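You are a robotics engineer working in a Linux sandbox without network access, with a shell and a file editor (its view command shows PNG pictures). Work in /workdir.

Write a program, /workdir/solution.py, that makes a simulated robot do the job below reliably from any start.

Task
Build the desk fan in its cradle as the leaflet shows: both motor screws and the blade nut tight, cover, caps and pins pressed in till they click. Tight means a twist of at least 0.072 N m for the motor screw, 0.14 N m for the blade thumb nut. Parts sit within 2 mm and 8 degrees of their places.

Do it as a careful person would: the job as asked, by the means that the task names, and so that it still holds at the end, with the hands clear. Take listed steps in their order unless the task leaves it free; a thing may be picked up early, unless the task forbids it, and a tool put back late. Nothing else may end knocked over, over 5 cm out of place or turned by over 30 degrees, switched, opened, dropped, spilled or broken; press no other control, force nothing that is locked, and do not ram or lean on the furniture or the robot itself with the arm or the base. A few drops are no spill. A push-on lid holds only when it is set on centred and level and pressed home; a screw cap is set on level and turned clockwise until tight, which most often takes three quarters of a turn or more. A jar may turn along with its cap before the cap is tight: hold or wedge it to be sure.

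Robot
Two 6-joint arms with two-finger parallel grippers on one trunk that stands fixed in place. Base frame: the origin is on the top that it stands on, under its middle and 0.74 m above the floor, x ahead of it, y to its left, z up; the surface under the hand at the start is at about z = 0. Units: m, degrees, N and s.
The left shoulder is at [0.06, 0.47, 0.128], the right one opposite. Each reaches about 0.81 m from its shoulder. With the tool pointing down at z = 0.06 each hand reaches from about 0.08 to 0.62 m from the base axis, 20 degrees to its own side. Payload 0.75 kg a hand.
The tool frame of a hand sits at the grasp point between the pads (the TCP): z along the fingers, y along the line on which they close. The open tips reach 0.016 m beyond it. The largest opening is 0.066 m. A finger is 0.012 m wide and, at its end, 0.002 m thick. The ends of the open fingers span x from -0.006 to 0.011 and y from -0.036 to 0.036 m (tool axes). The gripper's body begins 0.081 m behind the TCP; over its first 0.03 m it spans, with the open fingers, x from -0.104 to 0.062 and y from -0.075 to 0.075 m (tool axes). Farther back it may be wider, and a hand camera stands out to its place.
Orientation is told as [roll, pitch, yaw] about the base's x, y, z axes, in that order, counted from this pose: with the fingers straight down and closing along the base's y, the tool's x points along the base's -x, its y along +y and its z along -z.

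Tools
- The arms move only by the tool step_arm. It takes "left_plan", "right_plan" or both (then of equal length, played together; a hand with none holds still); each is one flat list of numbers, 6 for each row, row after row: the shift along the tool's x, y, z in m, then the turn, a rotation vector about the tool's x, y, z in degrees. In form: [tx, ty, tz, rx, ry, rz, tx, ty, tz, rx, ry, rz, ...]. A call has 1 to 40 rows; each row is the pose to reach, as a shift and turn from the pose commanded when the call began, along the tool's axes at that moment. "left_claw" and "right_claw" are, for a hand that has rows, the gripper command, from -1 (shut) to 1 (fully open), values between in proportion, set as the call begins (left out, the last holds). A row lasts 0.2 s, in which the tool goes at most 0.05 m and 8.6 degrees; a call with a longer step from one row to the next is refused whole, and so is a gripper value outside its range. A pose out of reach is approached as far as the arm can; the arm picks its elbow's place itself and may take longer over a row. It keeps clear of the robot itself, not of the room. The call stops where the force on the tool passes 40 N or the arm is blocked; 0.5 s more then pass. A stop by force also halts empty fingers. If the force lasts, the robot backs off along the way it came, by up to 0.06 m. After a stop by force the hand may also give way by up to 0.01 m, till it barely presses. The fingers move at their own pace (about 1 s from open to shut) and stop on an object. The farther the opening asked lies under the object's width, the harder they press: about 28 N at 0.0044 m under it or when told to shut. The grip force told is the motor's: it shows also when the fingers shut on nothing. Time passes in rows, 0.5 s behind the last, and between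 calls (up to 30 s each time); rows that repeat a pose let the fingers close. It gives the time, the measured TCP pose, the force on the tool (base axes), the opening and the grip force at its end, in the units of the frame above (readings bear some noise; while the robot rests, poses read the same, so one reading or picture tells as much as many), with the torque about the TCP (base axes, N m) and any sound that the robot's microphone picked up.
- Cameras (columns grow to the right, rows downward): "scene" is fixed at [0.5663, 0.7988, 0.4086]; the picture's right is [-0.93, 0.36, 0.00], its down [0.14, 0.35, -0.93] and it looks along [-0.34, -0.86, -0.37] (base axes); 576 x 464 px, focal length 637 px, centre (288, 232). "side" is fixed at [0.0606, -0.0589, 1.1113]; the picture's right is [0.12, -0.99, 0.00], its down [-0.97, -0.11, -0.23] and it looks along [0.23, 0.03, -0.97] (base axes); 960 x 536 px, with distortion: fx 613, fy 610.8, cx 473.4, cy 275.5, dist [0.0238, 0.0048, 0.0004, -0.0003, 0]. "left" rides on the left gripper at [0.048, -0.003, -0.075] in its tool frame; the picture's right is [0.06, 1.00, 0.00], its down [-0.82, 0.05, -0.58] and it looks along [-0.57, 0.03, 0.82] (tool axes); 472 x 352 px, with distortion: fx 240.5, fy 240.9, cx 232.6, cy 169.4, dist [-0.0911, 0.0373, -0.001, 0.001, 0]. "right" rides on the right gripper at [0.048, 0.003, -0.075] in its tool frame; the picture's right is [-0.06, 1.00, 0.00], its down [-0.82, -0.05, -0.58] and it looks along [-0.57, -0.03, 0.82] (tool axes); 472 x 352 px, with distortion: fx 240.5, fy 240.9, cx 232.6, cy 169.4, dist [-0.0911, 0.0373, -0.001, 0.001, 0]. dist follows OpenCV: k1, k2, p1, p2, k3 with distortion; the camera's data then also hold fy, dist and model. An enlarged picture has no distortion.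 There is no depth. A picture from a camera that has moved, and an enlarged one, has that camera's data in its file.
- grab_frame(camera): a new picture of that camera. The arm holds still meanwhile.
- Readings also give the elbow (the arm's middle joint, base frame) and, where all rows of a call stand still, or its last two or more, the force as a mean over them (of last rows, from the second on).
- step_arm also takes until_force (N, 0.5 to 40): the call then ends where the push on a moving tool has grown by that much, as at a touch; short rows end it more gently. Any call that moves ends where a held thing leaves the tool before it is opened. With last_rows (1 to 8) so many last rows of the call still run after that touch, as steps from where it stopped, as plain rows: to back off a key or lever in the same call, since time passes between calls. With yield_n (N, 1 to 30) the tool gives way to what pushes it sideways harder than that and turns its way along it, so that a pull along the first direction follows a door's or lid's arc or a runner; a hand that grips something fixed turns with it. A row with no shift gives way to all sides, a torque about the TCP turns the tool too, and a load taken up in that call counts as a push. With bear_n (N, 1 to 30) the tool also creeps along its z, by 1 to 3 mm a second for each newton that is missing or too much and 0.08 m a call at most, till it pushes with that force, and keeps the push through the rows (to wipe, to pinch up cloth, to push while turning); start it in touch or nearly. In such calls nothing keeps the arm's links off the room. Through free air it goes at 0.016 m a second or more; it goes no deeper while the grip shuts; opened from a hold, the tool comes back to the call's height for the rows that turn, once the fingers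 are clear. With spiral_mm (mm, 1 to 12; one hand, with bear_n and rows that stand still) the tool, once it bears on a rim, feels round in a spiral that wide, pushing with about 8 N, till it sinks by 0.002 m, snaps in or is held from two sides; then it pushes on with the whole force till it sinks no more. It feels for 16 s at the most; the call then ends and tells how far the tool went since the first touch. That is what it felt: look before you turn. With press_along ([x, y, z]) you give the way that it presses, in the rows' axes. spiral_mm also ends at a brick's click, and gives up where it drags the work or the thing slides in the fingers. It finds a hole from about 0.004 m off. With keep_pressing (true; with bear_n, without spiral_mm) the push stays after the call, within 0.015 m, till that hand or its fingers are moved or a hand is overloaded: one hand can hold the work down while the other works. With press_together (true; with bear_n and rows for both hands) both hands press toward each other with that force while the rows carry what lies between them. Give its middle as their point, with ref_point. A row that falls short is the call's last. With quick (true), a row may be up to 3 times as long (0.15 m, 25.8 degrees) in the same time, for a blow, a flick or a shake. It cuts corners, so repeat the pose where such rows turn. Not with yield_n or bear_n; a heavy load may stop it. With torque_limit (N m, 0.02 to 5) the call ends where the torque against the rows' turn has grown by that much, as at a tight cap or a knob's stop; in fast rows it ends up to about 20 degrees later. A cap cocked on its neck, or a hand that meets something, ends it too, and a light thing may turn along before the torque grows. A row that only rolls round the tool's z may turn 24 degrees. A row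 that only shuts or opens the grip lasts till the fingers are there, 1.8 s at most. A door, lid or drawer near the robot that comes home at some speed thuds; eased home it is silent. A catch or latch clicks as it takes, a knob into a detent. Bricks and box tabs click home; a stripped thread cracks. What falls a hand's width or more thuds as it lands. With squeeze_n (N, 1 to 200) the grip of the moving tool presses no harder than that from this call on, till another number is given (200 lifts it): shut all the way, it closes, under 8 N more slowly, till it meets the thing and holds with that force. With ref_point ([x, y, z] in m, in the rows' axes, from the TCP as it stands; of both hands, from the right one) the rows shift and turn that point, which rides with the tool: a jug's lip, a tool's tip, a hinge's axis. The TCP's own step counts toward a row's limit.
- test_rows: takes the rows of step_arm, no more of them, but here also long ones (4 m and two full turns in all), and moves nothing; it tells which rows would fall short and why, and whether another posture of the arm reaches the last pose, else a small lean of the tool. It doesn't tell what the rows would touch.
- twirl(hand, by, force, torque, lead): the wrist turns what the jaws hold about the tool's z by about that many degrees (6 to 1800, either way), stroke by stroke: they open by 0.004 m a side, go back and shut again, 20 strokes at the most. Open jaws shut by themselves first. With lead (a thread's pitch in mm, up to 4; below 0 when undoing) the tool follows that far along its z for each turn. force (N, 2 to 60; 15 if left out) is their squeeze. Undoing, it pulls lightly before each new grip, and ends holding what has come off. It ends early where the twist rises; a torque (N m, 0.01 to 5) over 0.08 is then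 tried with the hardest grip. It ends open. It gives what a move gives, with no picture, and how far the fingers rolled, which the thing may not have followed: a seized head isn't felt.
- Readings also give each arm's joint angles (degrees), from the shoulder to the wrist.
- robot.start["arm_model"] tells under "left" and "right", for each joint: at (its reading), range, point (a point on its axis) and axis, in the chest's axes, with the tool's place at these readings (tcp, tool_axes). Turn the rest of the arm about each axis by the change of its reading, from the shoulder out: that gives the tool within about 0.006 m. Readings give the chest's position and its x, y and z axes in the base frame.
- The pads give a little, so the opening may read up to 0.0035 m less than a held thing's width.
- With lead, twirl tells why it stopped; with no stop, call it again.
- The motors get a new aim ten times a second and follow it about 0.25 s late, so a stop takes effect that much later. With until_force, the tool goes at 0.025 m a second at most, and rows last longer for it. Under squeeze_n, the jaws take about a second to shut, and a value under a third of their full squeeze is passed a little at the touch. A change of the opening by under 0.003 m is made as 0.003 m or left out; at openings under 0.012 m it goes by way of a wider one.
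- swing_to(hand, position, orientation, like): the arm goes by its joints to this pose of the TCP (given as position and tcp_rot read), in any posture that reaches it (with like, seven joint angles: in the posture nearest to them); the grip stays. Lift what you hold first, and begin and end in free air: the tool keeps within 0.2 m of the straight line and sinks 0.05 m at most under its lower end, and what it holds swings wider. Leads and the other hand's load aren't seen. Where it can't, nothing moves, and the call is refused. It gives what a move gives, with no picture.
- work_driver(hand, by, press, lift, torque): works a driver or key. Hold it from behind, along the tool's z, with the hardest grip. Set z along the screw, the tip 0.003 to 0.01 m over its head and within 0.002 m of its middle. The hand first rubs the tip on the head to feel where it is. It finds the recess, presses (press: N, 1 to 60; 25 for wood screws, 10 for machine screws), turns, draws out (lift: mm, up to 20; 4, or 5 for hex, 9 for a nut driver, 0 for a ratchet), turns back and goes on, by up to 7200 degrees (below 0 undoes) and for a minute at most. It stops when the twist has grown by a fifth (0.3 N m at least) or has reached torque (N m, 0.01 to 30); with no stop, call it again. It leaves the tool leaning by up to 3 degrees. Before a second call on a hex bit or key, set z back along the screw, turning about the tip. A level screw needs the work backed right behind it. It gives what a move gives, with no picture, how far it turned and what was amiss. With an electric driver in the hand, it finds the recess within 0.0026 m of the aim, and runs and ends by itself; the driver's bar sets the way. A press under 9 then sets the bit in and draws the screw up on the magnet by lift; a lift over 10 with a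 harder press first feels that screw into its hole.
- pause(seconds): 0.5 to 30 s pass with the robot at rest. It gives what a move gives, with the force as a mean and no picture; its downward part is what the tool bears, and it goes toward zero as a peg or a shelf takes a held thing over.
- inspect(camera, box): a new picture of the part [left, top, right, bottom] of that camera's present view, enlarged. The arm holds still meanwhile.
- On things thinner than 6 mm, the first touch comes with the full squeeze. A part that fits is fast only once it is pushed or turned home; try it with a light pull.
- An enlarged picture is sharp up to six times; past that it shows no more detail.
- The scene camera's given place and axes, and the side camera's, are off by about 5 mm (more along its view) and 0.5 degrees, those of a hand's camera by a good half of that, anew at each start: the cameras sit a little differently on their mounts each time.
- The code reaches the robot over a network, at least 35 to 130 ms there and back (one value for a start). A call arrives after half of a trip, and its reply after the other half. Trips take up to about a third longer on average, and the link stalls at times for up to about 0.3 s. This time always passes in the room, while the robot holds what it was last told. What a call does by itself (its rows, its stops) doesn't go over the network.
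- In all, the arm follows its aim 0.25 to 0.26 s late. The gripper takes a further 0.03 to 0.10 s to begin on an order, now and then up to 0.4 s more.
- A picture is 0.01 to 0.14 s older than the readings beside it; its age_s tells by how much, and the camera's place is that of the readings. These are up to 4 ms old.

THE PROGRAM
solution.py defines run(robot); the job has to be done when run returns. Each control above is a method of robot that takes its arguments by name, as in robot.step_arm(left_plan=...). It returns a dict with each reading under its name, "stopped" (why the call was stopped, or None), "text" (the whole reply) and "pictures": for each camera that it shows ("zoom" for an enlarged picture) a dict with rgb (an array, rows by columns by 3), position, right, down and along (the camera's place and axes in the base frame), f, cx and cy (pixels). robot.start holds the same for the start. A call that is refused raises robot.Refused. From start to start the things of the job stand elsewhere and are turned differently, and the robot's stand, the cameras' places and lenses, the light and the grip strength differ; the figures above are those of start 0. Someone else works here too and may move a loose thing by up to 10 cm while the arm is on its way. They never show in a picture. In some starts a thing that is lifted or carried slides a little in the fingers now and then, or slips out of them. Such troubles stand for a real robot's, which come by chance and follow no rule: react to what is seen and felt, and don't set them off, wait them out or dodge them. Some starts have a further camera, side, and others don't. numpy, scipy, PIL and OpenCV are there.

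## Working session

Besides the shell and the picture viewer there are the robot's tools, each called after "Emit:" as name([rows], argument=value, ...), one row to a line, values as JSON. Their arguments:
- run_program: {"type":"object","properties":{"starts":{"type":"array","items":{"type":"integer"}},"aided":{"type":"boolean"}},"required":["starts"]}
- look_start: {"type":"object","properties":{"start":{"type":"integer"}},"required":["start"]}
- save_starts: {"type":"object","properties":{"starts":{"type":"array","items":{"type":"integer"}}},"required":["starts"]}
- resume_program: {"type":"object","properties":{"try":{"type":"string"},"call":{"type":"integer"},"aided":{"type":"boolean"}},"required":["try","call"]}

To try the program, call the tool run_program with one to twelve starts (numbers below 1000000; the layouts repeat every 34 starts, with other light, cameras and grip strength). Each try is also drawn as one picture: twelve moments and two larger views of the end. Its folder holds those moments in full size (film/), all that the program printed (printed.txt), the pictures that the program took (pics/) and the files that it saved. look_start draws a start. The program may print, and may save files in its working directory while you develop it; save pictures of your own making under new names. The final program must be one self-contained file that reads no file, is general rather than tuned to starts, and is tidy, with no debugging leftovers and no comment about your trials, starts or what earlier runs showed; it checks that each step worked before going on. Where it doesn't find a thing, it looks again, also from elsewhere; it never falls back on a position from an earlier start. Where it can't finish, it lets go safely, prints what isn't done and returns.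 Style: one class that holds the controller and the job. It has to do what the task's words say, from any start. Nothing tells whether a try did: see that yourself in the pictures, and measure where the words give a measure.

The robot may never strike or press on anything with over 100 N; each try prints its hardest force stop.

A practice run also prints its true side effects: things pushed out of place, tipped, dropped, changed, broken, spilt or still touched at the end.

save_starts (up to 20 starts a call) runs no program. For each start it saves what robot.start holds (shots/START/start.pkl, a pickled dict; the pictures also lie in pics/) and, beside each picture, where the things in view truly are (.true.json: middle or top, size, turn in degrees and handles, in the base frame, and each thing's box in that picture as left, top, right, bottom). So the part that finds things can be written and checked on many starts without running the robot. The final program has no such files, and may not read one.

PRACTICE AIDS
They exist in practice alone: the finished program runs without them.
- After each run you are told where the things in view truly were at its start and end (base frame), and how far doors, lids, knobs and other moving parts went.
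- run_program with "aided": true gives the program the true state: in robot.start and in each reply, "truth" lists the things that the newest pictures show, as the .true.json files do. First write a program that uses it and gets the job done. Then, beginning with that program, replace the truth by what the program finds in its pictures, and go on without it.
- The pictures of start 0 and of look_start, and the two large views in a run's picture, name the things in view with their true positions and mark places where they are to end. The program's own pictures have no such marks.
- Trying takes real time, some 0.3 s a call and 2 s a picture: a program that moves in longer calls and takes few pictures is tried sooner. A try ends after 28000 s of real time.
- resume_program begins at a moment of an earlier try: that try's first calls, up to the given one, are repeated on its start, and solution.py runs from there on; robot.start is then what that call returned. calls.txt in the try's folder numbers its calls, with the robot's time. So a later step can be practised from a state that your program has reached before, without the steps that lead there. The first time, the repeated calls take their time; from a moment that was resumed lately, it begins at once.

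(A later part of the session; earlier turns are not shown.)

```bash
cd /workdir; cat src/54_plan.py src/55_handle.py
```

```text
    # -------------------------------------------------------------- planning

    @staticmethod
    def grasps(thing, rough):
        """The ways to hold a thing, as tool poses in its frame; rough ones only serve to move it about the bench."""
        part, ways = thing.part, []
        spare = min(part.spare, 7 * MM) if rough else part.spare

        def add(ends, cost=0.0, width=part.width, spare=spare):
            ways.append(SimpleNamespace(pose=ends @ DOWN @ shift(*-FINGER_ENDS), width=width, opening=width + spare,
                                        cost=cost, rough=rough))

        if part is DRIVER:
            add(shift(*part.hold) @ turn(y=-14) @ shift(z=-0.014))
        elif part is ROTOR:
            for gap, closing, lean in itertools.product(range(106, 466, 72), ACROSS, (0, 15, -15, 30, -30)[:5 if rough else 1]):
                add(turn(z=gap) @ shift(5 * MM, 0, part.hold[2]) @ turn(z=closing) @ turn(y=lean))
        elif part is NUT and not rough:
            for closing in part.closings:
                add(shift(*part.hold) @ turn(z=closing) @ shift(-FINGER_ENDS[0]))
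        elif part is PIN or part.lies and tilt(thing.pose) > 30:
            standing, holds = not 20 < tilt(thing.pose) < 160, part.holds[:3 if rough else 1]
            skews = range(0, 360, 30) if standing else (0, 22, -22)[:3 if rough else 1]
            leans = range(-50, 51, 10) if tilt(thing.pose) < 160 else (30, -30)
            for (along, width, depth, cost), lean, closing, skew in itertools.product(holds, leans, ACROSS, skews):
                centre = shift(z=along * MM) @ turn(y=tilt(thing.pose)) @ turn(z=skew)
                ends = centre @ turn(y=lean) @ shift(-lean / 20 * MM, 0, -depth * MM) @ turn(z=closing)
                askew = bool(skew) and not standing
                add(ends, cost + 2 * askew, (width + 1.5 * askew) * MM, spare + askew * MM)
        else:
            offsets = {COVER.name: (0, 20, -20, 40, -40, 56, -56), BATTERY.name: (0, 13, -13, 25, -25)}.get(part.name, (0,))
            offsets = offsets if rough else offsets[:3 if part is COVER else 1]
            steepest = 60 if rough and part not in (HOUSING, GUARD) else 40
            for closing, lean, offset in itertools.product(part.closings, range(-steepest, steepest + 1, 10), offsets):
                ends = shift(*part.hold) @ turn(z=closing) @ shift(offset * MM, 0, 3 * MM * abs(np.sin(lean * DEG)))
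                add(ends @ turn(y=lean), abs(offset) / 8)
        return ways

    def ease(self, arm, poses, width, touching, brush=0.5):
        """How awkward it is for the arm to take the tool poses; infinite where it can't.

        brush: how deep (mm) the fingers may brush what stands beside them.
        """
        postures = []
        for pose in poses:
            postures.append(posture(arm.base, pose))
            if postures[-1] is None:
                return np.inf
        body, fingers = (gaps.min() / MM for gaps in self.clearance(arm, postures, width, None, touching, True))
        if body < 8 or fingers < -brush:
            return np.inf
        margins = np.minimum(postures - LOWEST, HIGHEST - postures).min(0) / DEG
        return (np.maximum(1 - margins / (10, 10, 22, 20, 22, 20), 0) ** 2).sum() * 6 \
            + max(1 - body / 30, 0) ** 2 * 3 + max(1 - fingers / 5, 0) ** 2 * 8 + ((180 - tilt(poses[0])) / 17) ** 2

    def picks(self, thing, rough=False, pose=None, ignore=()):
        """The feasible ways to take the thing up, the easiest first: (cost, arm, grasp)."""
        there = thing if pose is None else SimpleNamespace(part=thing.part, pose=pose)
        picks = []
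        for arm, grasp in itertools.product(self.arms, self.grasps(there, rough)):
            tool = there.pose @ grasp.pose
            cost = grasp.cost + self.ease(arm, [tool, tool @ shift(z=-0.05), raised(tool, 0.025)], grasp.opening,
                                          [thing.name, *ignore], 1.5 if rough else 0.5)
            cost += 12 * sum(norm((tool - failed)[:3, :3].ravel()) < 0.3 and norm((tool - failed)[:3, 3]) < 0.012
                             for failed in thing.failed)
            if cost < np.inf:
                picks.append((cost, arm, grasp))
        return sorted(picks, key=lambda pick: pick[0])

    def plan(self, thing, picks, seats, touching=()):
        """The best way to take the thing to one of the seats, or None."""
        best = None
        for cost, arm, grasp in picks[:80]:
            for seat in seats if best is None or cost < best.cost - 0.1 else ():
                poses = [seat @ grasp.pose, raised(seat @ grasp.pose, 0.045)]
                total = cost + self.ease(arm, poses, grasp.width + 6 * MM, [thing.name, *touching])
                if total < (best.cost if best else np.inf):
                    best = SimpleNamespace(cost=total, arm=arm, grasp=grasp, seat=seat)
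        return best

    def free_spots(self, thing):
        """Places on the bare bench with room for the thing, those between the arms first."""
        grid = np.array([(x, y, 0) for x in np.arange(-0.2, 0.21, 0.015) for y in np.arange(-0.36, 0.37, 0.015)])
        room = self.gaps(grid, [thing.name]) - max(thing.part.radius, thing.part.model.middle[2] + 4 * MM)
        between = (self.left.base[:3, 3] + self.right.base[:3, 3]) / 2 * (1, 1, 0) + (0.14, 0, 0)
        spots = []
        for spot in grid[np.argsort(norm(grid - between) + 6 * np.maximum(0.035 - room, 0) + 9 * (room < 0.012))[:(room >= 0.012).sum()]]:
            if all(norm(spot - other) > 0.055 for other in spots):
                spots.append(spot)
        return spots[:16]

    def plan_aside(self, thing, picks, seats, touching):
        """The best way to put the thing on the bare bench, so that it can go from there to one of the seats."""
        part, rest, spare = thing.part, shift(), None
        if part.lies:
            rest = lie(part, 0, -115 if tilt(thing.pose) > 160 else -part.lies[0][1])
            rest = raised(rest, -apply(rest, part.model.points)[:, 2].min())
        for spot in self.free_spots(thing):
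            rests = [shift(*spot) @ turn(z=yaw) @ rest for yaw in range(0, 360, 30)]
            if part.lies and seats and tilt(rest) < 100:
                spare = spare or self.plan(thing, picks, rests)
                rests = [rest for rest in rests if self.goes_on(thing, rest, seats, touching)]
            way = self.plan(thing, picks, rests)
            if way and (part.lies or not seats or self.goes_on(thing, way.seat, seats, touching)):
                return way
            spare = spare or way
        return spare

    def goes_on(self, thing, pose, seats, touching):
        """Whether the thing could be taken with ease from the pose to one of the seats."""
        way = self.plan(thing, self.picks(thing, pose=pose), seats, touching)
        return way is not None and way.cost < 17

    # -------------------------------------------------------------- handling

    def pick(self, arm, thing, grasp):
        """Takes the thing up, steered by the camera."""
        part = thing.part
        self.park(self.other(arm))
        self.set_claw(arm, grasp.opening)
        depth = max(self.blocks[thing.name][:, 6].max() * MM - apply(thing.pose @ grasp.pose, FINGER_ENDS)[2], 0)
        thing.failed.append(thing.pose @ grasp.pose)
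        self.travel(arm, thing.pose @ grasp.pose @ shift(z=-depth - 0.035), rest=2)
        if not self.locate(arm, thing, 10):
            raise Trouble(f"the {part.name} isn't where it was")
        self.glide(arm, thing.pose @ grasp.pose @ shift(z=-0.018), rest=2)
        if not self.locate(arm, thing, 2) and not self.locate(arm, thing, 6):
            raise Trouble(f"the {part.name} isn't where it was")
        goal = thing.pose @ grasp.pose
        self.settle(arm, goal @ shift(z=-0.011), 0.6 if part is ROTOR else 0.9, height=2)
        lag = arm.lag.copy()
        self.glide(arm, goal, 0.004, rest=2)
        if part is not ROTOR:
            self.settle(arm, goal, 0.9, height=0.7, tries=3)
        arm.lag = lag
        self.set_claw(arm, 0)
        pose = inverse(self.tool(arm)) @ thing.pose
        pose[1, 3] -= apply(pose @ grasp.pose, FINGER_ENDS)[1]
        arm.load = SimpleNamespace(thing=thing, part=part, pose=pose, taken=pose, width=grasp.width,
                                   home=self.tool(arm) @ pose, hold=inverse(pose))
        if grasp.rough and part.lies and 3 * MM < arm.width < 15 * MM:
            arm.load.width = arm.width
        if not self.holds(arm):
            arm.load = None
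            self.set_claw(arm, grasp.opening)
            raise Trouble(f"the fingers missed the {part.name}")
        del self.blocks[thing.name]
        self.glide(arm, raised(self.tool(arm), 0.078 if part is DRIVER else 0.022), 0.005, rest=1)
        if not self.check_load(arm) and not grasp.rough:
            raise Trouble(f"the {part.name} isn't seen in the fingers")
        thing.failed.pop()

    def lower(self, arm, seat, entry):
        """Lowers the held thing onto the seat till it gets there or stops; returns how far (mm) it stays above."""
        load = arm.load
        push = self.pushing(arm, seat[:3, 3], 3)
        for stage in np.linspace(entry + 2, 0, int(entry / (20 if entry > 30 else 6)) + 2)[1:]:
            self.glide(arm, raised(seat, stage * MM) @ inverse(load.pose), 0.003, rest=2, push=push, learn=False)
            height = ((self.tool(arm) @ load.pose)[2, 3] - seat[2, 3]) / MM
            if height > stage + 2.5:
                break
        return height

    def insert(self, arm, guide, place, entry, proud):
        """Takes the held thing to its place in the guide's frame.

        entry: how far (mm) above its place it first meets something. proud: how far above it may stay.
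        """
        load = arm.load

        def goal(height):
            return raised(guide.pose @ place, height * MM) @ inverse(load.pose)

        self.travel(arm, goal(entry + 22), rest=2)
        for attempt in range(13):
            for height in (entry + 8, entry + 2)[attempt > 0:]:
                self.check_load(arm)
                if guide.part is not None and load.part not in (COVER, GUARD, PIN):
                    self.locate(arm, guide, 2)
                self.glide(arm, goal(height), 0.006, rest=2)
            nudge = shift(*apply(turn(z=137.5 * attempt), (0.65 * MM * np.sqrt(attempt), 0, 0)))
            self.settle(arm, nudge @ goal(entry + 2), 0.45, load.pose[:3, 3], 1.0)
            if self.lower(arm, nudge @ guide.pose @ place, entry) < proud:
                return
            self.relax(arm)
            self.glide(arm, goal(entry + 7), 0.004, rest=2, learn=False)
        raise Trouble(f"the {load.part.name} doesn't go in")

    def let_go(self, arm, back=0.03):
        load = arm.load
        self.relax(arm)
        self.note_thing(load.thing, self.tool(arm) @ load.pose)
        arm.load = None
        self.set_claw(arm, load.width + (4 if load.part is BATTERY else 24 if load.part is DRIVER else 7) * MM)
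        self.glide(arm, self.tool(arm) @ shift(z=-back), 0.006, rest=2)

    def put_down(self, arm, seat, hold):
        """Sets the held thing down where it came from, or on the bare bench.

        hold: the tool's pose in the thing's frame as it was taken. If the thing has turned in the
        fingers since, and has no way up or can't be levelled, the hand keeps to that.
        """
        load, thing = arm.load, arm.load.thing
        if thing.part in (DRIVER, SCREW) and tilt(seat) < 30:
            self.insert(arm, BENCH_TOP, seat, 68 if thing.part is DRIVER else 10, 6)
        else:
            self.travel(arm, raised(seat @ hold, 0.03), rest=2)
            self.check_load(arm)
            if tilt(seat) > 30 or posture(arm.base, seat @ inverse(load.pose)) is None:
                lowest = [(apply(pose, load.part.balls[:, :3])[:, 2] - load.part.balls[:, 3]).min()
                          for pose in (seat, seat @ hold @ load.pose)]
                seat = raised(seat @ hold @ load.pose, lowest[0] - lowest[1])
            self.glide(arm, raised(seat, 6 * MM) @ inverse(load.pose), 0.006, rest=2)
            self.lower(arm, seat, 3)
        self.let_go(arm, 0.09 if thing.part is DRIVER else 0.03)
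        self.note_thing(thing, seat)

    def set_aside(self, thing, seats=(), touching=(), neighbours=True):
        """Moves a thing to the open bench, first making room for the fingers if there is none."""
        picks = self.picks(thing, True)
        if not picks and neighbours:
            loose = [other for other in self.things if other is not thing and other.name in self.blocks
                     and not other.fitted and other.part not in (DRIVER, SCREW)]
            for other in sorted(loose, key=lambda other: self.gaps(self.middle(thing), blocks=self.blocks[other.name]))[:3]:
                if self.picks(thing, True, ignore=[other.name]) and self.picks(other, True):
                    return self.persist(other, self.set_aside, other, neighbours=False)
        way = self.plan_aside(thing, picks, seats, touching) if picks else None
        if way is None:
            return self.shove(thing)
        self.pick(way.arm, thing, way.grasp)
        self.put_down(way.arm, way.seat, way.grasp.pose)
        if thing.part.lies:
            self.find(thing)

    def stand_up(self, thing):
        """Puts a screw that has fallen back in the rack, or a tipped motor back on its base."""
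        if thing.part is SCREW:
            standing = [screw.pose[:3, 3] for screw in self.all_of(SCREW) if screw.pose is not None]
            spots = [spot for spot in POSTS[:4] if norm(standing - spot).min() > 0.01]
        else:
            spots = self.free_spots(thing)[:6]
        way = self.fetch(thing, [shift(*spot) @ turn(z=yaw) for spot in spots for yaw in range(0, 360, 30)], ["rack"])
        self.insert(way.arm, BENCH_TOP, way.seat, *(9, 5) if thing.part is SCREW else (3, 3))
        self.let_go(way.arm)
        thing.part = MOTOR if thing.part is TIPPED_MOTOR else thing.part
        self.note_thing(thing, way.seat)
        if not self.look_at(thing, True):
            raise Trouble(f"the {thing.part.name} doesn't stand")

    def shove(self, thing):
        raise Trouble(f"the fingers can't get at the {thing.part.name}")

    def fetch(self, thing, seats, touching):
        """Takes the thing up in a way that suits one of the seats, by way of the open bench if need be.

        A thing that will hide the housing is fetched only after a look at that from where the hand will be.
        """
        for relays in range(5):
            way = self.plan(thing, self.picks(thing), seats, touching)
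            if way is not None and (way.cost < 24 or relays or thing.part in (SCREW, DRIVER)):
                if thing.part in (COVER, GUARD):
                    self.park(self.other(way.arm))
                    self.set_claw(way.arm, way.grasp.opening)
                    self.travel(way.arm, raised(way.seat @ way.grasp.pose, 0.04), rest=2)
                    self.locate(way.arm, self.the(HOUSING), 4)
                self.pick(way.arm, thing, way.grasp)
                way.grasp.pose = inverse(way.arm.load.pose)
                way = self.plan(thing, [(0, way.arm, way.grasp)], seats, touching)
                if way is None:
                    raise Trouble(f"the {thing.part.name} has turned in the fingers")
                return way
            self.set_aside(thing, seats, touching)
        raise Trouble(f"no way to take the {thing.part.name} to its place")

    def thumb(self, arm, thing, top, since):
        """Presses on the top (mm) of a thing with shut fingers till it snaps in; tells whether it did."""
        spot, near = apply(thing.pose, (0, 0, top * MM)), [other.name for other in self.things if other.fitted] + [thing.name]
        ways = [(each, lying(*spot[:2], yaw, spot[2]) @ DOWN @ shift(*-FINGER_ENDS)) for each in self.arms for yaw in range(0, 360, 30)]
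        arm, goal = min(ways, key=lambda way: self.ease(way[0], [way[1], raised(way[1], 0.03)], 0, near) + 4 * (way[0] is not arm))
        self.park(self.other(arm))
        self.set_claw(arm, 0)
        self.travel(arm, raised(goal, 0.025), rest=2)
        self.settle(arm, raised(goal, 0.005), 0.8)
        for height in self.press(arm, goal, FINGER_ENDS, range(3, 29, 2)):
            if self.sounded("snap", since):
                break
        self.relax(arm)
        self.glide(arm, raised(self.tool(arm), 0.03), 0.006, rest=2)
        return self.sounded("snap", since)

    def sounded(self, sound, since):
        return any(sound in heard for heard in self.heard[since:])

    # -------------------------------------------------------------- recovery

    def recover(self):
        """Frees both hands and lifts them clear, after a step went wrong."""
        for arm in self.arms:
            if arm.load is not None and not self.holds(arm):
                thing, last = arm.load.thing, self.tool(arm) @ arm.load.pose
                self.note_thing(thing, raised(last, arm.load.home[2, 3] - last[2, 3]))
                arm.load = None
            if self.room(arm, self.angles(arm)) < 0.02:
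                self.relax(arm)
                if arm.load is None:
                    self.set_claw(arm, arm.width + 5 * MM)
                    self.glide(arm, self.tool(arm) @ shift(z=-0.03), 0.006, learn=False)
                with contextlib.suppress(Trouble):
                    self.glide(arm, raised(self.tool(arm), 0.03), 0.006, learn=False)
        for arm in self.arms:
            if arm.load is not None:
                self.park(self.other(arm))
                self.put_down(arm, arm.load.home, arm.load.hold)

    def persist(self, thing, step, *arguments, **options):
        """Does a step with a thing; if that goes wrong, looks for the thing afresh and tries again."""
        for attempt in range(6):
            try:
                if attempt:
                    self.recover()
                if thing is not None and (attempt or thing.pose is None):
                    self.find(thing)
                return step(*arguments, **options)
            except Trouble as trouble:
                print(f"{self.reply['clock']:.0f} s: {trouble}")
                if attempt == 5:
                    raise
```

```bash
cd /workdir; cat src/60_job.py; cat dev/run.py
```

```text
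    # ------------------------------------------------------------------- job

    def prepare(self):
        """Calibrates both arms and finds the leaflet."""
        self.park(self.right)
        self.match_readings()
        pictures = []
        for arm in self.arms:
            self.park(self.other(arm))
            self.calibrate(arm)
            self.go_and_see(arm, (0.19, 0, 0.03), 0.36, 0.15, (24, 10 * arm.side), 5)
            pictures.append(self.picture(arm))
        self.note_leaflet(pictures)

    def survey(self):
        """Finds the parts."""
        del self.things[1:]
        pictures = self.sweep(SPOTS)
        for part in (HOUSING, GUARD, COVER, ROTOR, MOTOR, BATTERY, BOARD, HUB, NUT, WHEEL):
            self.add_thing(part, self.detect(part, pictures))
        for spot in POSTS[:2]:
            self.add_thing(SCREW, shift(*spot))
        for _ in range(4):
            self.add_thing(PIN, None)
        self.find_pins(pictures)

    def clear_up(self):
        """Takes stray pins out of the cradle and off other parts."""
        def in_the_way(pin):
            points = apply(pin.pose, np.linspace((0, 0, 0), (0, 0, 0.03), 6)) * (1, 1, 0)
            if self.gaps(points, blocks=HOUSING.blocks).min() < 8 * MM:
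                return True
            parts = [self.blocks[thing.name] for thing in self.things if thing.part is not PIN and thing.pose is not None]
            return self.gaps(points, blocks=np.vstack(parts)).min() < 0 and bool(self.picks(pin, True))

        def clear(pin):
            if in_the_way(pin):
                self.set_aside(pin, holes)
            if in_the_way(pin):
                raise Trouble("a push pin is still in the way")

        holes = [shift(0.058 * a, 0.029 + 0.058 * b, 0.05) @ turn(z=yaw) for a, b in CORNERS[2:] for yaw in range(0, 360, 30)]
        if any(pin.pose is None for pin in self.all_of(PIN)):
            flat = [thing.pose[:2, 3] for thing in (self.the(ROTOR), self.the(HUB)) if thing.pose is not None]
            self.find_pins(self.sweep([(0.02, 0.06), (0.02, -0.06), *flat]))
        for pin in self.all_of(PIN):
            if pin.pose is not None:
                self.persist(pin, clear, pin)

    def mount(self, thing, guide, spots, entry, proud):
        """Takes a thing to one of the spots (mm) on the guide and checks that it sits there."""
        if thing.part is not PIN and tilt(thing.pose) > 30:
            self.stand_up(thing)
        fold = thing.part.fold
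        yaws = np.arange(0, 360, 360 / (fold if fold in range(1, 6) else 18))
        seats = [guide.pose @ shift(*np.array(spot) * MM) @ turn(z=yaw) for spot in spots for yaw in yaws]
        fan = [other.name for other in self.things if other.fitted and other.part is not PIN]
        before = guide.pose
        way = self.fetch(thing, seats, fan + ["plate", "brackets"])
        place = inverse(before) @ way.seat
        self.insert(way.arm, guide, place, entry, proud)
        return way.arm, place

    def sits(self, arm, thing, guide, place, proud):
        """Checks that a thing that was let go is at its place, or at most that far (mm) above."""
        if not self.locate(arm, thing, 4, True):
            arm = self.look_at(thing, True)
            if arm is None:
                raise Trouble(f"the {thing.part.name} isn't seen at its place")
        if guide.part is not None:
            self.locate(arm, guide, 2)
        x, y, z = apply(inverse(guide.pose @ place), self.middle(thing)) / MM - thing.part.model.middle / MM
        loose = thing.part is SCREW
        if np.hypot(x, y) > 3 + loose or z > proud + 1 + 2 * loose or tilt(thing.pose) > (22 if loose else 4):
            raise Trouble(f"the {thing.part.name} doesn't sit at its place")
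        if thing.part in (HOUSING, MOTOR):
            self.note_thing(thing, lying(*thing.pose[:2, 3], heading(thing.pose), (guide.pose @ place)[2, 3]))
        elif not loose:
            self.note_thing(thing, guide.pose @ place)

    def fit_in(self, thing, guide, spots, entry, proud, top=None, deeper=0.0):
        """Puts a thing in its place. With a top (mm), it is then pressed there till it snaps in, that much deeper."""
        since = len(self.heard)
        arm, place = self.mount(thing, guide, spots, entry, proud)
        self.let_go(arm)
        if top is None:
            self.sits(arm, thing, guide, place, proud)
        else:
            self.note_thing(thing, guide.pose @ place)
            if not self.sounded("snap", since) and not self.thumb(arm, thing, top, since):
                raise Trouble(f"the {thing.part.name} doesn't snap in")
            self.note_thing(thing, raised(thing.pose, -deeper * MM))
        thing.fitted = True

    def put(self, thing, *arguments, **options):
        self.persist(thing, self.fit_in, thing, *arguments, **options)

    def hold_down(self, arm):
        """Presses shut fingers on the floor of the battery bay, so that the driver's magnet can't lift the fan."""
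        spot = apply(self.the(HOUSING).pose, (0.008, -0.05, 0.042))
        outward = lying(*spot[:2], np.degrees(np.arctan2(*(spot - arm.base[:3, 3])[1::-1])), spot[2])
        goal = outward @ turn(y=-28) @ turn(z=-150) @ DOWN @ shift(*-FINGER_ENDS)
        self.set_claw(arm, 0)
        self.travel(arm, goal @ shift(z=-0.03), rest=1)
        self.glide(arm, goal, 0.005, rest=2)
        list(self.press(arm, goal, FINGER_ENDS, (3, 5)))

    def drive_screw(self, arm, screw):
        """Sets the driver's bit in the screw and presses, which runs it, till its clutch clicks."""
        load, motor = arm.load, self.the(MOTOR)
        hole = min((apply(motor.pose, (x, 0, 0.0305)) for x in (0.026, -0.026)), key=lambda hole: norm(hole - self.middle(screw)))
        yaw = np.degrees(np.arctan2(*(hole - arm.base[:3, 3])[1::-1]))

        def goal(height):
            head = apply(screw.pose, (0, 0, 0.017)) if tilt(screw.pose) > 6 and height > 0 else hole
            return lying(*head[:2], yaw, hole[2] + height * MM) @ inverse(load.pose)

        self.travel(arm, goal(25), rest=3)
        for attempt in range(5):
            self.check_load(arm)
            if attempt:
                self.locate(arm, screw, 4, True)
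            nudge = shift(*apply(turn(z=137.5 * attempt), (MM * np.sqrt(attempt), 0, 0)))
            self.glide(arm, nudge @ goal(4), 0.005, rest=2)
            self.settle(arm, nudge @ goal(3), 0.4, load.pose[:3, 3], 1)
            self.glide(arm, raised(nudge @ goal(3), -6 * MM), 0.003, rest=2, push=self.pushing(arm, hole, 2), learn=False)
            since, heights = len(self.heard), []
            for height in self.press(arm, nudge @ goal(-3), load.pose[:3, 3], np.linspace(9, 17, 12), 4):
                heights.append(height)
                if self.sounded("click", since) or height < -9.5 or len(heights) > 5 and heights[-5] - height < 0.7:
                    break
            self.check_load(arm)
            self.relax(arm)
            start = self.tool(arm)
            self.glide(arm, raised(start, 0.014), 0.002, rest=1, learn=False)
            self.glide(arm, raised(start, 0.034), 0.006, rest=2)
            if self.sounded("click", since) and -9.5 < height < -3:
                self.note_thing(screw, shift(*hole - (0, 0, 0.022)))
                screw.tight = True
                return
        raise Trouble("a motor screw doesn't come tight")

    def drive_screws(self):
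        driver, (arm, helper) = self.the(DRIVER), self.arms
        self.pick(arm, driver, self.grasps(driver, False)[0])
        arm.load.home = lying(*apply(arm.load.home, (0, 0, 0.066))[:2], 0, driver.pose[2, 3])
        self.glide(arm, shift(-0.02) @ self.tool(arm), 0.005, rest=1)
        self.hold_down(helper)
        for screw in self.all_of(SCREW):
            if not screw.tight:
                self.drive_screw(arm, screw)
        self.relax(helper)
        self.glide(helper, self.tool(helper) @ shift(z=-0.035), learn=False)
        self.park(helper)
        self.put_down(arm, arm.load.home, arm.load.hold)

    def find_shaft(self):
        """Where the motor's shaft stands in the housing (mm)."""
        housing, motor = self.the(HOUSING), self.the(MOTOR)
        arm = self.look_at(motor)
        if arm is None or not self.locate(arm, housing, 2):
            raise Trouble("the motor isn't seen in the housing")
        return apply(inverse(housing.pose), apply(motor.pose, (0, 0, 0.025)))[:2] / MM

    def screw_nut(self):
        """Sets the nut on the shaft and turns it down, stroke by stroke, till it is tight."""
        nut, housing, shaft = self.the(NUT), self.the(HOUSING), self.shaft
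        fan = [thing.name for thing in self.things if thing.fitted]
        seats = [housing.pose @ shift(*shaft * MM, 0.0451) @ turn(z=yaw) for yaw in range(0, 360, 30)]
        way = self.fetch(nut, seats, fan)
        arm, wound = way.arm, np.degrees(posture(way.arm.base, way.seat @ way.grasp.pose)[5]) + 145
        self.insert(arm, housing, inverse(housing.pose) @ way.seat @ turn(z=wound), 4, 2.5)
        axis, ends = self.tool(arm) @ arm.load.pose, FINGER_ENDS * (0, 0, 1)
        self.note_thing(nut, axis)
        arm.load = None
        for stroke in range(12):
            list(self.press(arm, self.tool(arm), ends, (2,), 1))
            try:
                self.roll(arm, 145 - np.degrees(self.angles(arm)[5]), sink=MM, torque_limit=0.1)
            except Trouble as stop:
                if "torque" in str(stop) and stroke > 3 and self.tighten(arm):
                    break
            self.set_claw(arm, 0.036)
            self.roll(arm, -145 - np.degrees(self.angles(arm)[5]))
            goal = lying(*axis[:2, 3], heading(self.tool(arm) @ DOWN), housing.pose[2, 3] + 0.0441) @ DOWN @ shift(*-ends)
            self.settle(arm, goal, 0.7, ends, 1.5, 5)
            self.set_claw(arm, 0)
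            if not 0.02 < arm.width < 0.028:
                raise Trouble("the blade nut isn't on the shaft")
        else:
            raise Trouble("the blade nut doesn't come tight")
        self.relax(arm)
        self.set_claw(arm, 0.038)
        self.glide(arm, raised(self.tool(arm), 0.03), 0.006, rest=2)
        self.note_thing(nut, housing.pose @ shift(*shaft * MM, 0.0401) @ turn(z=heading(self.tool(arm))))
        nut.fitted = True

    def tighten(self, arm):
        """Turns the nut on slowly; tells whether the wrist's spring then bears well over the twist that is asked."""
        for _ in range(20):
            if np.degrees(self.angles(arm)[5]) > 158:
                break
            if self.roll(arm, 2, 2, 1) > 1.6:
                return True
        return False

    def set_screws(self):
        for screw, x in zip(self.all_of(SCREW), (26, -26)):
            self.put(screw, self.the(MOTOR), [(x, 0, 13)], 8.4, 2.5)

    def set_rotor(self):
        self.shaft = self.persist(None, self.find_shaft)
        self.put(self.the(ROTOR), self.the(HOUSING), [(*self.shaft, 30.1)], 19, 3)

    def set_pins(self):
        guard, holes = self.the(GUARD), [(58.2 * a, 58.2 * b, 4) for a, b in CORNERS]
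        for pin in self.all_of(PIN):
            self.put(pin, guard, holes, 15, 6, top=32, deeper=8)
            holes.remove(min(holes, key=lambda hole: norm(apply(guard.pose, np.array(hole) * MM) - pin.pose[:3, 3])))

    def steps(self):
        """The steps of the job by name, in their order."""
        the, put = self.the, self.put
        return {
            "finding the cradle": lambda: self.persist(None, self.prepare),
            "finding the parts": lambda: self.persist(None, self.survey),
            "clearing the cradle": lambda: self.persist(None, self.clear_up),
            "housing": lambda: put(the(HOUSING), BENCH_TOP, [(0, 0, 8)], 16.2, 3),
            "motor": lambda: put(the(MOTOR), the(HOUSING), [(0, 29, 3)], 12.1, 3),
            "setting the motor screws": self.set_screws,
            "tightening the motor screws": lambda: self.persist(None, self.drive_screws),
            "rotor": self.set_rotor,
            "blade nut": lambda: self.persist(the(NUT), self.screw_nut),
            "battery": lambda: put(the(BATTERY), the(HOUSING), [(-29, -72, 38.5)], 7, 1.4),
            "speed board": lambda: put(the(BOARD), the(HOUSING), [(38, -72, 42)], 5, 2.5),
            "battery cover": lambda: put(the(COVER), the(HOUSING), [(0, -70.5, 41)], 13, 2.4, top=19),
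            "speed wheel cap": lambda: put(the(WHEEL), the(HOUSING), [(38, -72, 61.5)], 10, 5.5, top=13),
            "front guard": lambda: put(the(GUARD), the(HOUSING), [(0, 29, 41)], 6, 3),
            "push pins": self.set_pins,
            "hub cap": lambda: put(the(HUB), the(GUARD), [(0, 0, 25)], 3, 3.5, top=11),
        }

    def build(self):
        """Does the job; where it can't finish, lets go and tells what isn't done."""
        steps = self.steps()
        try:
            for name in list(steps):
                steps[name]()
                del steps[name]
            print("The fan is built.")
        except Trouble as trouble:
            print(f"Not done ({trouble}): {', '.join(steps)}.")
            with contextlib.suppress(Trouble):
                self.recover()
        for arm in self.arms:
            with contextlib.suppress(Trouble):
                self.park(arm)


def run(robot):
    FanBuilder(robot).build()
"""development runner: builds the program from src/, logs, checkpoints"""
import sys,os,glob,pickle,traceback,time
sys.path.insert(0,'/workdir/dev')
SRC=''.join(open(f).read() for f in sorted(glob.glob('/workdir/src/*.py')))
open('fan_built.py','w').write(SRC) if os.getcwd().startswith('/workdir/runs') else None
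import linecache; linecache.cache['fan']=(len(SRC),None,SRC.splitlines(True),'fan')
exec(compile(SRC,'fan','exec'),globals())
np.set_printoptions(precision=2,suppress=True,linewidth=160)
RUN=os.path.basename(os.getcwd()); START=int(RUN.split('start')[-1].split('_')[0]) if 'start' in RUN else None
LOG=open('log.txt','w',buffering=1) if START is not None else sys.stdout
T0=time.time()
class Spy:
    def __init__(s,robot): s.r=robot; s.n=0; s.start=robot.start; s.Refused=robot.Refused; s.clock=robot.start.get('clock',0); s.truth=robot.start.get('truth')
    def __getattr__(s,k):
        f=getattr(s.r,k)
        def g(**a):
            out=f(**a); s.n+=1; s.clock=out.get('clock',s.clock)
            if out.get('truth') is not None: s.truth=out['truth']
            if out.get('stopped'): log('STOPPED',k,out['stopped'])
            for l in out.get('text','').split('\n'):
                if 'sound' in l or 'heard' in l or 'short' in l: log('TEXT',l)
            return out
        return g
SPY=None
def log(*a): print(f'[{SPY.n if SPY else 0} {SPY.clock if SPY else 0:.0f}s {time.time()-T0:.0f}r]',*a,file=LOG)
def checkpoint(b,name):
    b.note(b.robot.pause(seconds=.5))
    d={k:v for k,v in b.__dict__.items() if k!='robot'}
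    pickle.dump((SPY.n,d),open(f'/workdir/ck/{START}_{name}.pkl','wb')); log('CHECKPOINT',name,SPY.n); print('ck',name,RUN,SPY.n)
def begin(robot,name=None):
    global SPY
    SPY=Spy(robot)
    if name is None: return FanBuilder(SPY)
    b=FanBuilder.__new__(FanBuilder); SPY.n,d=pickle.load(open(f'/workdir/ck/{START}_{name}.pkl','rb')); b.__dict__.update(d); b.robot=SPY; b.note(robot.start); return b
def guarded(fn):
    def run(robot):
        try: fn(robot)
        except Exception:
            t=traceback.format_exc(); log(t); print('\n'.join(l for l in t.split('\n') if not set(l)<=set(' ^~'))[-700:])
    return run
# ---- parts survive pickling by name; pictures and fits are recorded
PARTS={v.name:v for v in list(globals().values()) if isinstance(v,SimpleNamespace) and hasattr(v,'closings')}
MODELS={**{n:p.model for n,p in PARTS.items()},'cradle':CRADLE,'whirl':WHIRL}
class Pk(pickle.Pickler):
    def persistent_id(s,o):
        if isinstance(o,SimpleNamespace):
            if hasattr(o,'closings'): return ('p',o.name)
            if hasattr(o,'relief'): return ('m',next(n for n,m in MODELS.items() if m is o))
class Un(pickle.Unpickler):
    def persistent_load(s,k): return PARTS.get(k[1]) if k[0]=='p' else MODELS.get(k[1])
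def dump(o,f):
    with open(f,'wb') as h: Pk(h).dump(o)
def load(f): return Un(open(f,'rb')).load()
def checkpoint(b,name):
    b.note(b.robot.pause(seconds=.5))
    dump((SPY.n,{k:v for k,v in b.__dict__.items() if k!='robot'}),f'/workdir/ck/{START}_{name}.pkl'); log('CHECKPOINT',name,SPY.n); print('ck',name,RUN,SPY.n)
def begin(robot,name=None):
    global SPY
    SPY=Spy(robot); record()
    if name is None: return FanBuilder(SPY)
    b=FanBuilder.__new__(FanBuilder); SPY.n,d=load(f'/workdir/ck/{START}_{name}.pkl'); b.heard=[]; b.__dict__.update(d); [a.__dict__.setdefault('adrift',False) for a in b.arms]; b.robot=SPY; b.note(robot.start); b.note_stands(); return b
def P6(X): return step_of(X)/UNITS
def mname(m): return next((n for n,x in MODELS.items() if x is m),'?')
RECENT=[]
def flush(keep=0):
    while len(RECENT)>keep:
        p=RECENT.pop(0); q=SimpleNamespace(**p.__dict__); q.image=cv2.imencode('.jpg',np.clip(p.image+.5,0,255).astype(np.uint8),[1,97,cv2.IMWRITE_JPEG_SAMPLING_FACTOR,cv2.IMWRITE_JPEG_SAMPLING_FACTOR_444])[1]; q.slopes=None
        dump(q,f'p/{p.n:04d}.pkl')
def record():
    os.makedirs('p',exist_ok=True); snap,fit=FanBuilder.snap,FanBuilder.fit
    def snap2(s,*a,**k):
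        p=snap(s,*a,**k); p.n=SPY.n; p.fits={}; RECENT.append(p); flush(30); return p
    def fit2(s,model,pictures,guess,slack,reach,screens=(),prior=None,**k):
        r=fit(s,model,pictures,guess,slack,reach,screens,prior,**k); n=mname(model)
        for p in pictures:
            if hasattr(p,'fits') and (n not in p.fits or r.merit>p.fits[n][0].merit): p.fits[n]=(r,list(screens),guess if prior is None else prior)
        return r
    FanBuilder.snap,FanBuilder.fit=snap2,fit2
def trace(name,show):
    f=getattr(FanBuilder,name)
    def g(s,*a,**k):
        r=f(s,*a,**k); log(name,*show(s,r,*a,**k)); return r
    setattr(FanBuilder,name,g)
def lastfit(part):
    r=RECENT[-1].fits.get(part.name); return (f'share {r[0].share:.2f} ex {r[0].exact:.2f} n {r[0].count:.0f} moved',P6(inverse(r[2])@r[0].pose)) if r else ('nofit',)
def guarded(fn):
    def run(robot):
        try: fn(robot)
        except Exception:
            t=traceback.format_exc(); log(t); print('\n'.join(l for l in t.split('\n') if not set(l)<=set(' ^~'))[-700:])
        flush()
    return run
def things_from_truth(b):
    from truths import truth
    K=dict(housing=HOUSING,eared=MOTOR,screw=SCREW,rotor=ROTOR,nut=NUT,pack=BATTERY,board=BOARD,cover=COVER,wheel=WHEEL,guard=GUARD,pin=PIN,hub=HUB); b.things=b.things[:1]
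    for t in truth(START)[0]:
        P=next((p for k,p in K.items() if k in t['name'] and 'driver' not in t['name']),None)
        if P is PIN: b.add_thing(P,lying(*t['w'][:2],t['yaw'],t['w'][2])@turn(y=80)@shift(z=-.016))
        elif P: b.add_thing(P,lying(*t['w'][:2],t['yaw']+180*(P is ROTOR),.021*(P is SCREW)))
TK={'housing':('housing',23.5),'motor':('eared',23),'tipped motor':('eared',23),'motor screw':('motor screw',8.5),'rotor':('rotor',5),'blade nut':('nut',7),'battery':('pack',9),'speed board':('board',14),'battery cover':('cover',9.5),'speed wheel cap':('wheel',6.5),'front guard':('guard',14),'push pin':('pin',16),'hub cap':('hub',5.5)}
def err(part,pose):
    if not SPY.truth or part.name not in TK: return ()
    k,z=TK[part.name]; m=apply(pose,(0,0,z*MM))/MM; c=[np.array(t[1]) for t in T(k)]
    return ('ERR',np.round(m-min(c,key=lambda c:norm(c-m)),1)) if c else ()
def traces():
    trace('locate',lambda s,r,arm,t,*a,**k:(t.name,r,*lastfit(t.part),*err(t.part,t.pose)))
    trace('check_load',lambda s,r,arm,*a,**k:(arm.load.part.name,'w',arm.width,*lastfit(arm.load.part),*err(arm.load.part,s.tool(arm)@arm.load.pose)))
    trace('settle',lambda s,r,*a,**k:(f'{r:.2f}',))
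    trace('examine',lambda s,r,p,m,*a,**k:(np.round(m/MM),'->',None) if r is None else (np.round(m/MM),'->',p.name,apply(r,p.model.middle)/MM,f'tilt {tilt(r):.0f}',*lastfit(p)[:1]))
    enter('stand_up',lambda s,t:(t.name,))
    trace('lower',lambda s,r,arm,seat,*a:(f'{r:.1f}','off',P6(inverse(seat)@s.tool(arm)@arm.load.pose),'xy',((s.tool(arm)@arm.load.pose)[:2,3]-seat[:2,3])/MM))
    J=open('joints.txt','w',buffering=1); drive=FanBuilder.drive
    def drive2(s,arm,path,push=0.0,rest=0,learn=True,**k):
        a=s.angles(arm); drive(s,arm,path,push,rest,learn,**k)
        print(SPY.n,arm.name,sys._getframe(2).f_code.co_name,len(path),int(np.any(push)),*np.round(np.degrees(np.r_[a,path[-1],s.angles(arm),s.told_angles(arm,arm.aim)+arm.zeros]),3),file=J)
    FanBuilder.drive=drive2
    trace('thumb',lambda s,r,arm,t,*a,**k:(t.name,r))
    trace('detect',lambda s,r,p,*a,**k:(p.name,None if r is None else P6(r)))
    trace('roll',lambda s,r,arm,a,*x,**k:(f'{a:.0f} trail {r:.2f} j6 {np.degrees(arm.read[5]):.1f}',s.reply[arm.name+'_wrist_torque'],arm.width))
    trace('anchor',lambda s,r,arm:(arm.name,arm.adrift,np.degrees(arm.read-s.told_angles(arm,arm.aim)),s.reply[arm.name+'_wrist_torque']))
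    trace('tighten',lambda s,r,*a,**k:(r,))
    enter('pick',lambda s,arm,t,g:(t.name,arm.name,'rough' if g.rough else '',f'lean {180-tilt(t.pose@g.pose):.0f} at',P6(t.pose)[:3]))
    enter('insert',lambda s,arm,g,p,*a:(arm.load.part.name,P6(g.pose@p)))
    enter('set_aside',lambda s,t,*a,**k:(t.name,))
    enter('find',lambda s,t,*a,**k:(t.name,))
    enter('recover',lambda s:())
    press=FanBuilder.press
    def press2(s,*a,**k):
        hs=[]
        try:
            for h in press(s,*a,**k): hs.append(round(float(h),1)); yield h
        finally: log('press',hs)
    FanBuilder.press=press2
    init=Trouble.__init__
    def init2(s,*a): log('TROUBLE',*a); init(s,*a)
    Trouble.__init__=init2
def enter(name,show):
    f=getattr(FanBuilder,name)
    def g(s,*a,**k):
        log('>>',name,*show(s,*a,**k)); return f(s,*a,**k)
    setattr(FanBuilder,name,g)
KEYS='cal survey clear housing motor screws tight rotor nut battery board cover wheel guard pins hub'.split()
class Abort(Exception): pass
def job(robot,after=None,until='hub',limit=2,prep=None):
    b=begin(robot,after); traces(); cks=[]; count=[0]; rec=FanBuilder.recover
    def rec2(s):
        count[0]+=1
        if count[0]>limit: raise Abort()
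        return rec(s)
    FanBuilder.recover=rec2
    if prep: prep(b)
    try:
        for key,(name,step) in list(zip(KEYS,b.steps().items()))[KEYS.index(after)+1 if after else 0:KEYS.index(until)+1]:
            log('=====',name); step()
            b.note(b.robot.pause(seconds=.5)); dump((SPY.n,{k:v for k,v in b.__dict__.items() if k!='robot'}),f'/workdir/ck/{START}_{key}.pkl')
            log('CHECKPOINT',key,SPY.n); cks.append(f'{key}:{SPY.n}')
            open('/workdir/ck/index.txt','a').write(f'{START} {key} {RUN} {SPY.n}\n')
        if until=='hub':
            for arm in b.arms: b.park(arm)
    except Abort: print('ABORT')
    finally: print(RUN,'last ck',cks[-1:] )
    return b
def tr(k): return [(t['centre'],t['yaw'],t['tilt']) for t in SPY.truth or () if k in t['name']]
def claw_trace():
    f=FanBuilder.set_claw
    def g(s,arm,width,**k):
        a=s.tool(arm); f(s,arm,width,**k); log('claw',arm.name,f'{width/MM:.1f} -> {arm.width/MM:.1f} F',s.reply[arm.name+'_finger_force'],'ends',apply(a,FINGER_ENDS)/MM,'then',P6(inverse(a)@s.tool(arm))[:3])
    FanBuilder.set_claw=g
def T(k):
    """truth in the cradle frame (mm), as last seen"""
    from truths import truth
    off=truth(START)[1]
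    return [(t['name'],np.round((np.array(t['centre'])-off)/MM,1).tolist(),t['yaw'],t['tilt']) for t in SPY.truth or () if k in t['name']]
def peek(b,arm,thing,*keys):
    b.picture(arm,[thing.pose[:3,3]],45); log('PEEK',thing.name,P6(thing.pose),*[T(k) for k in keys])
```

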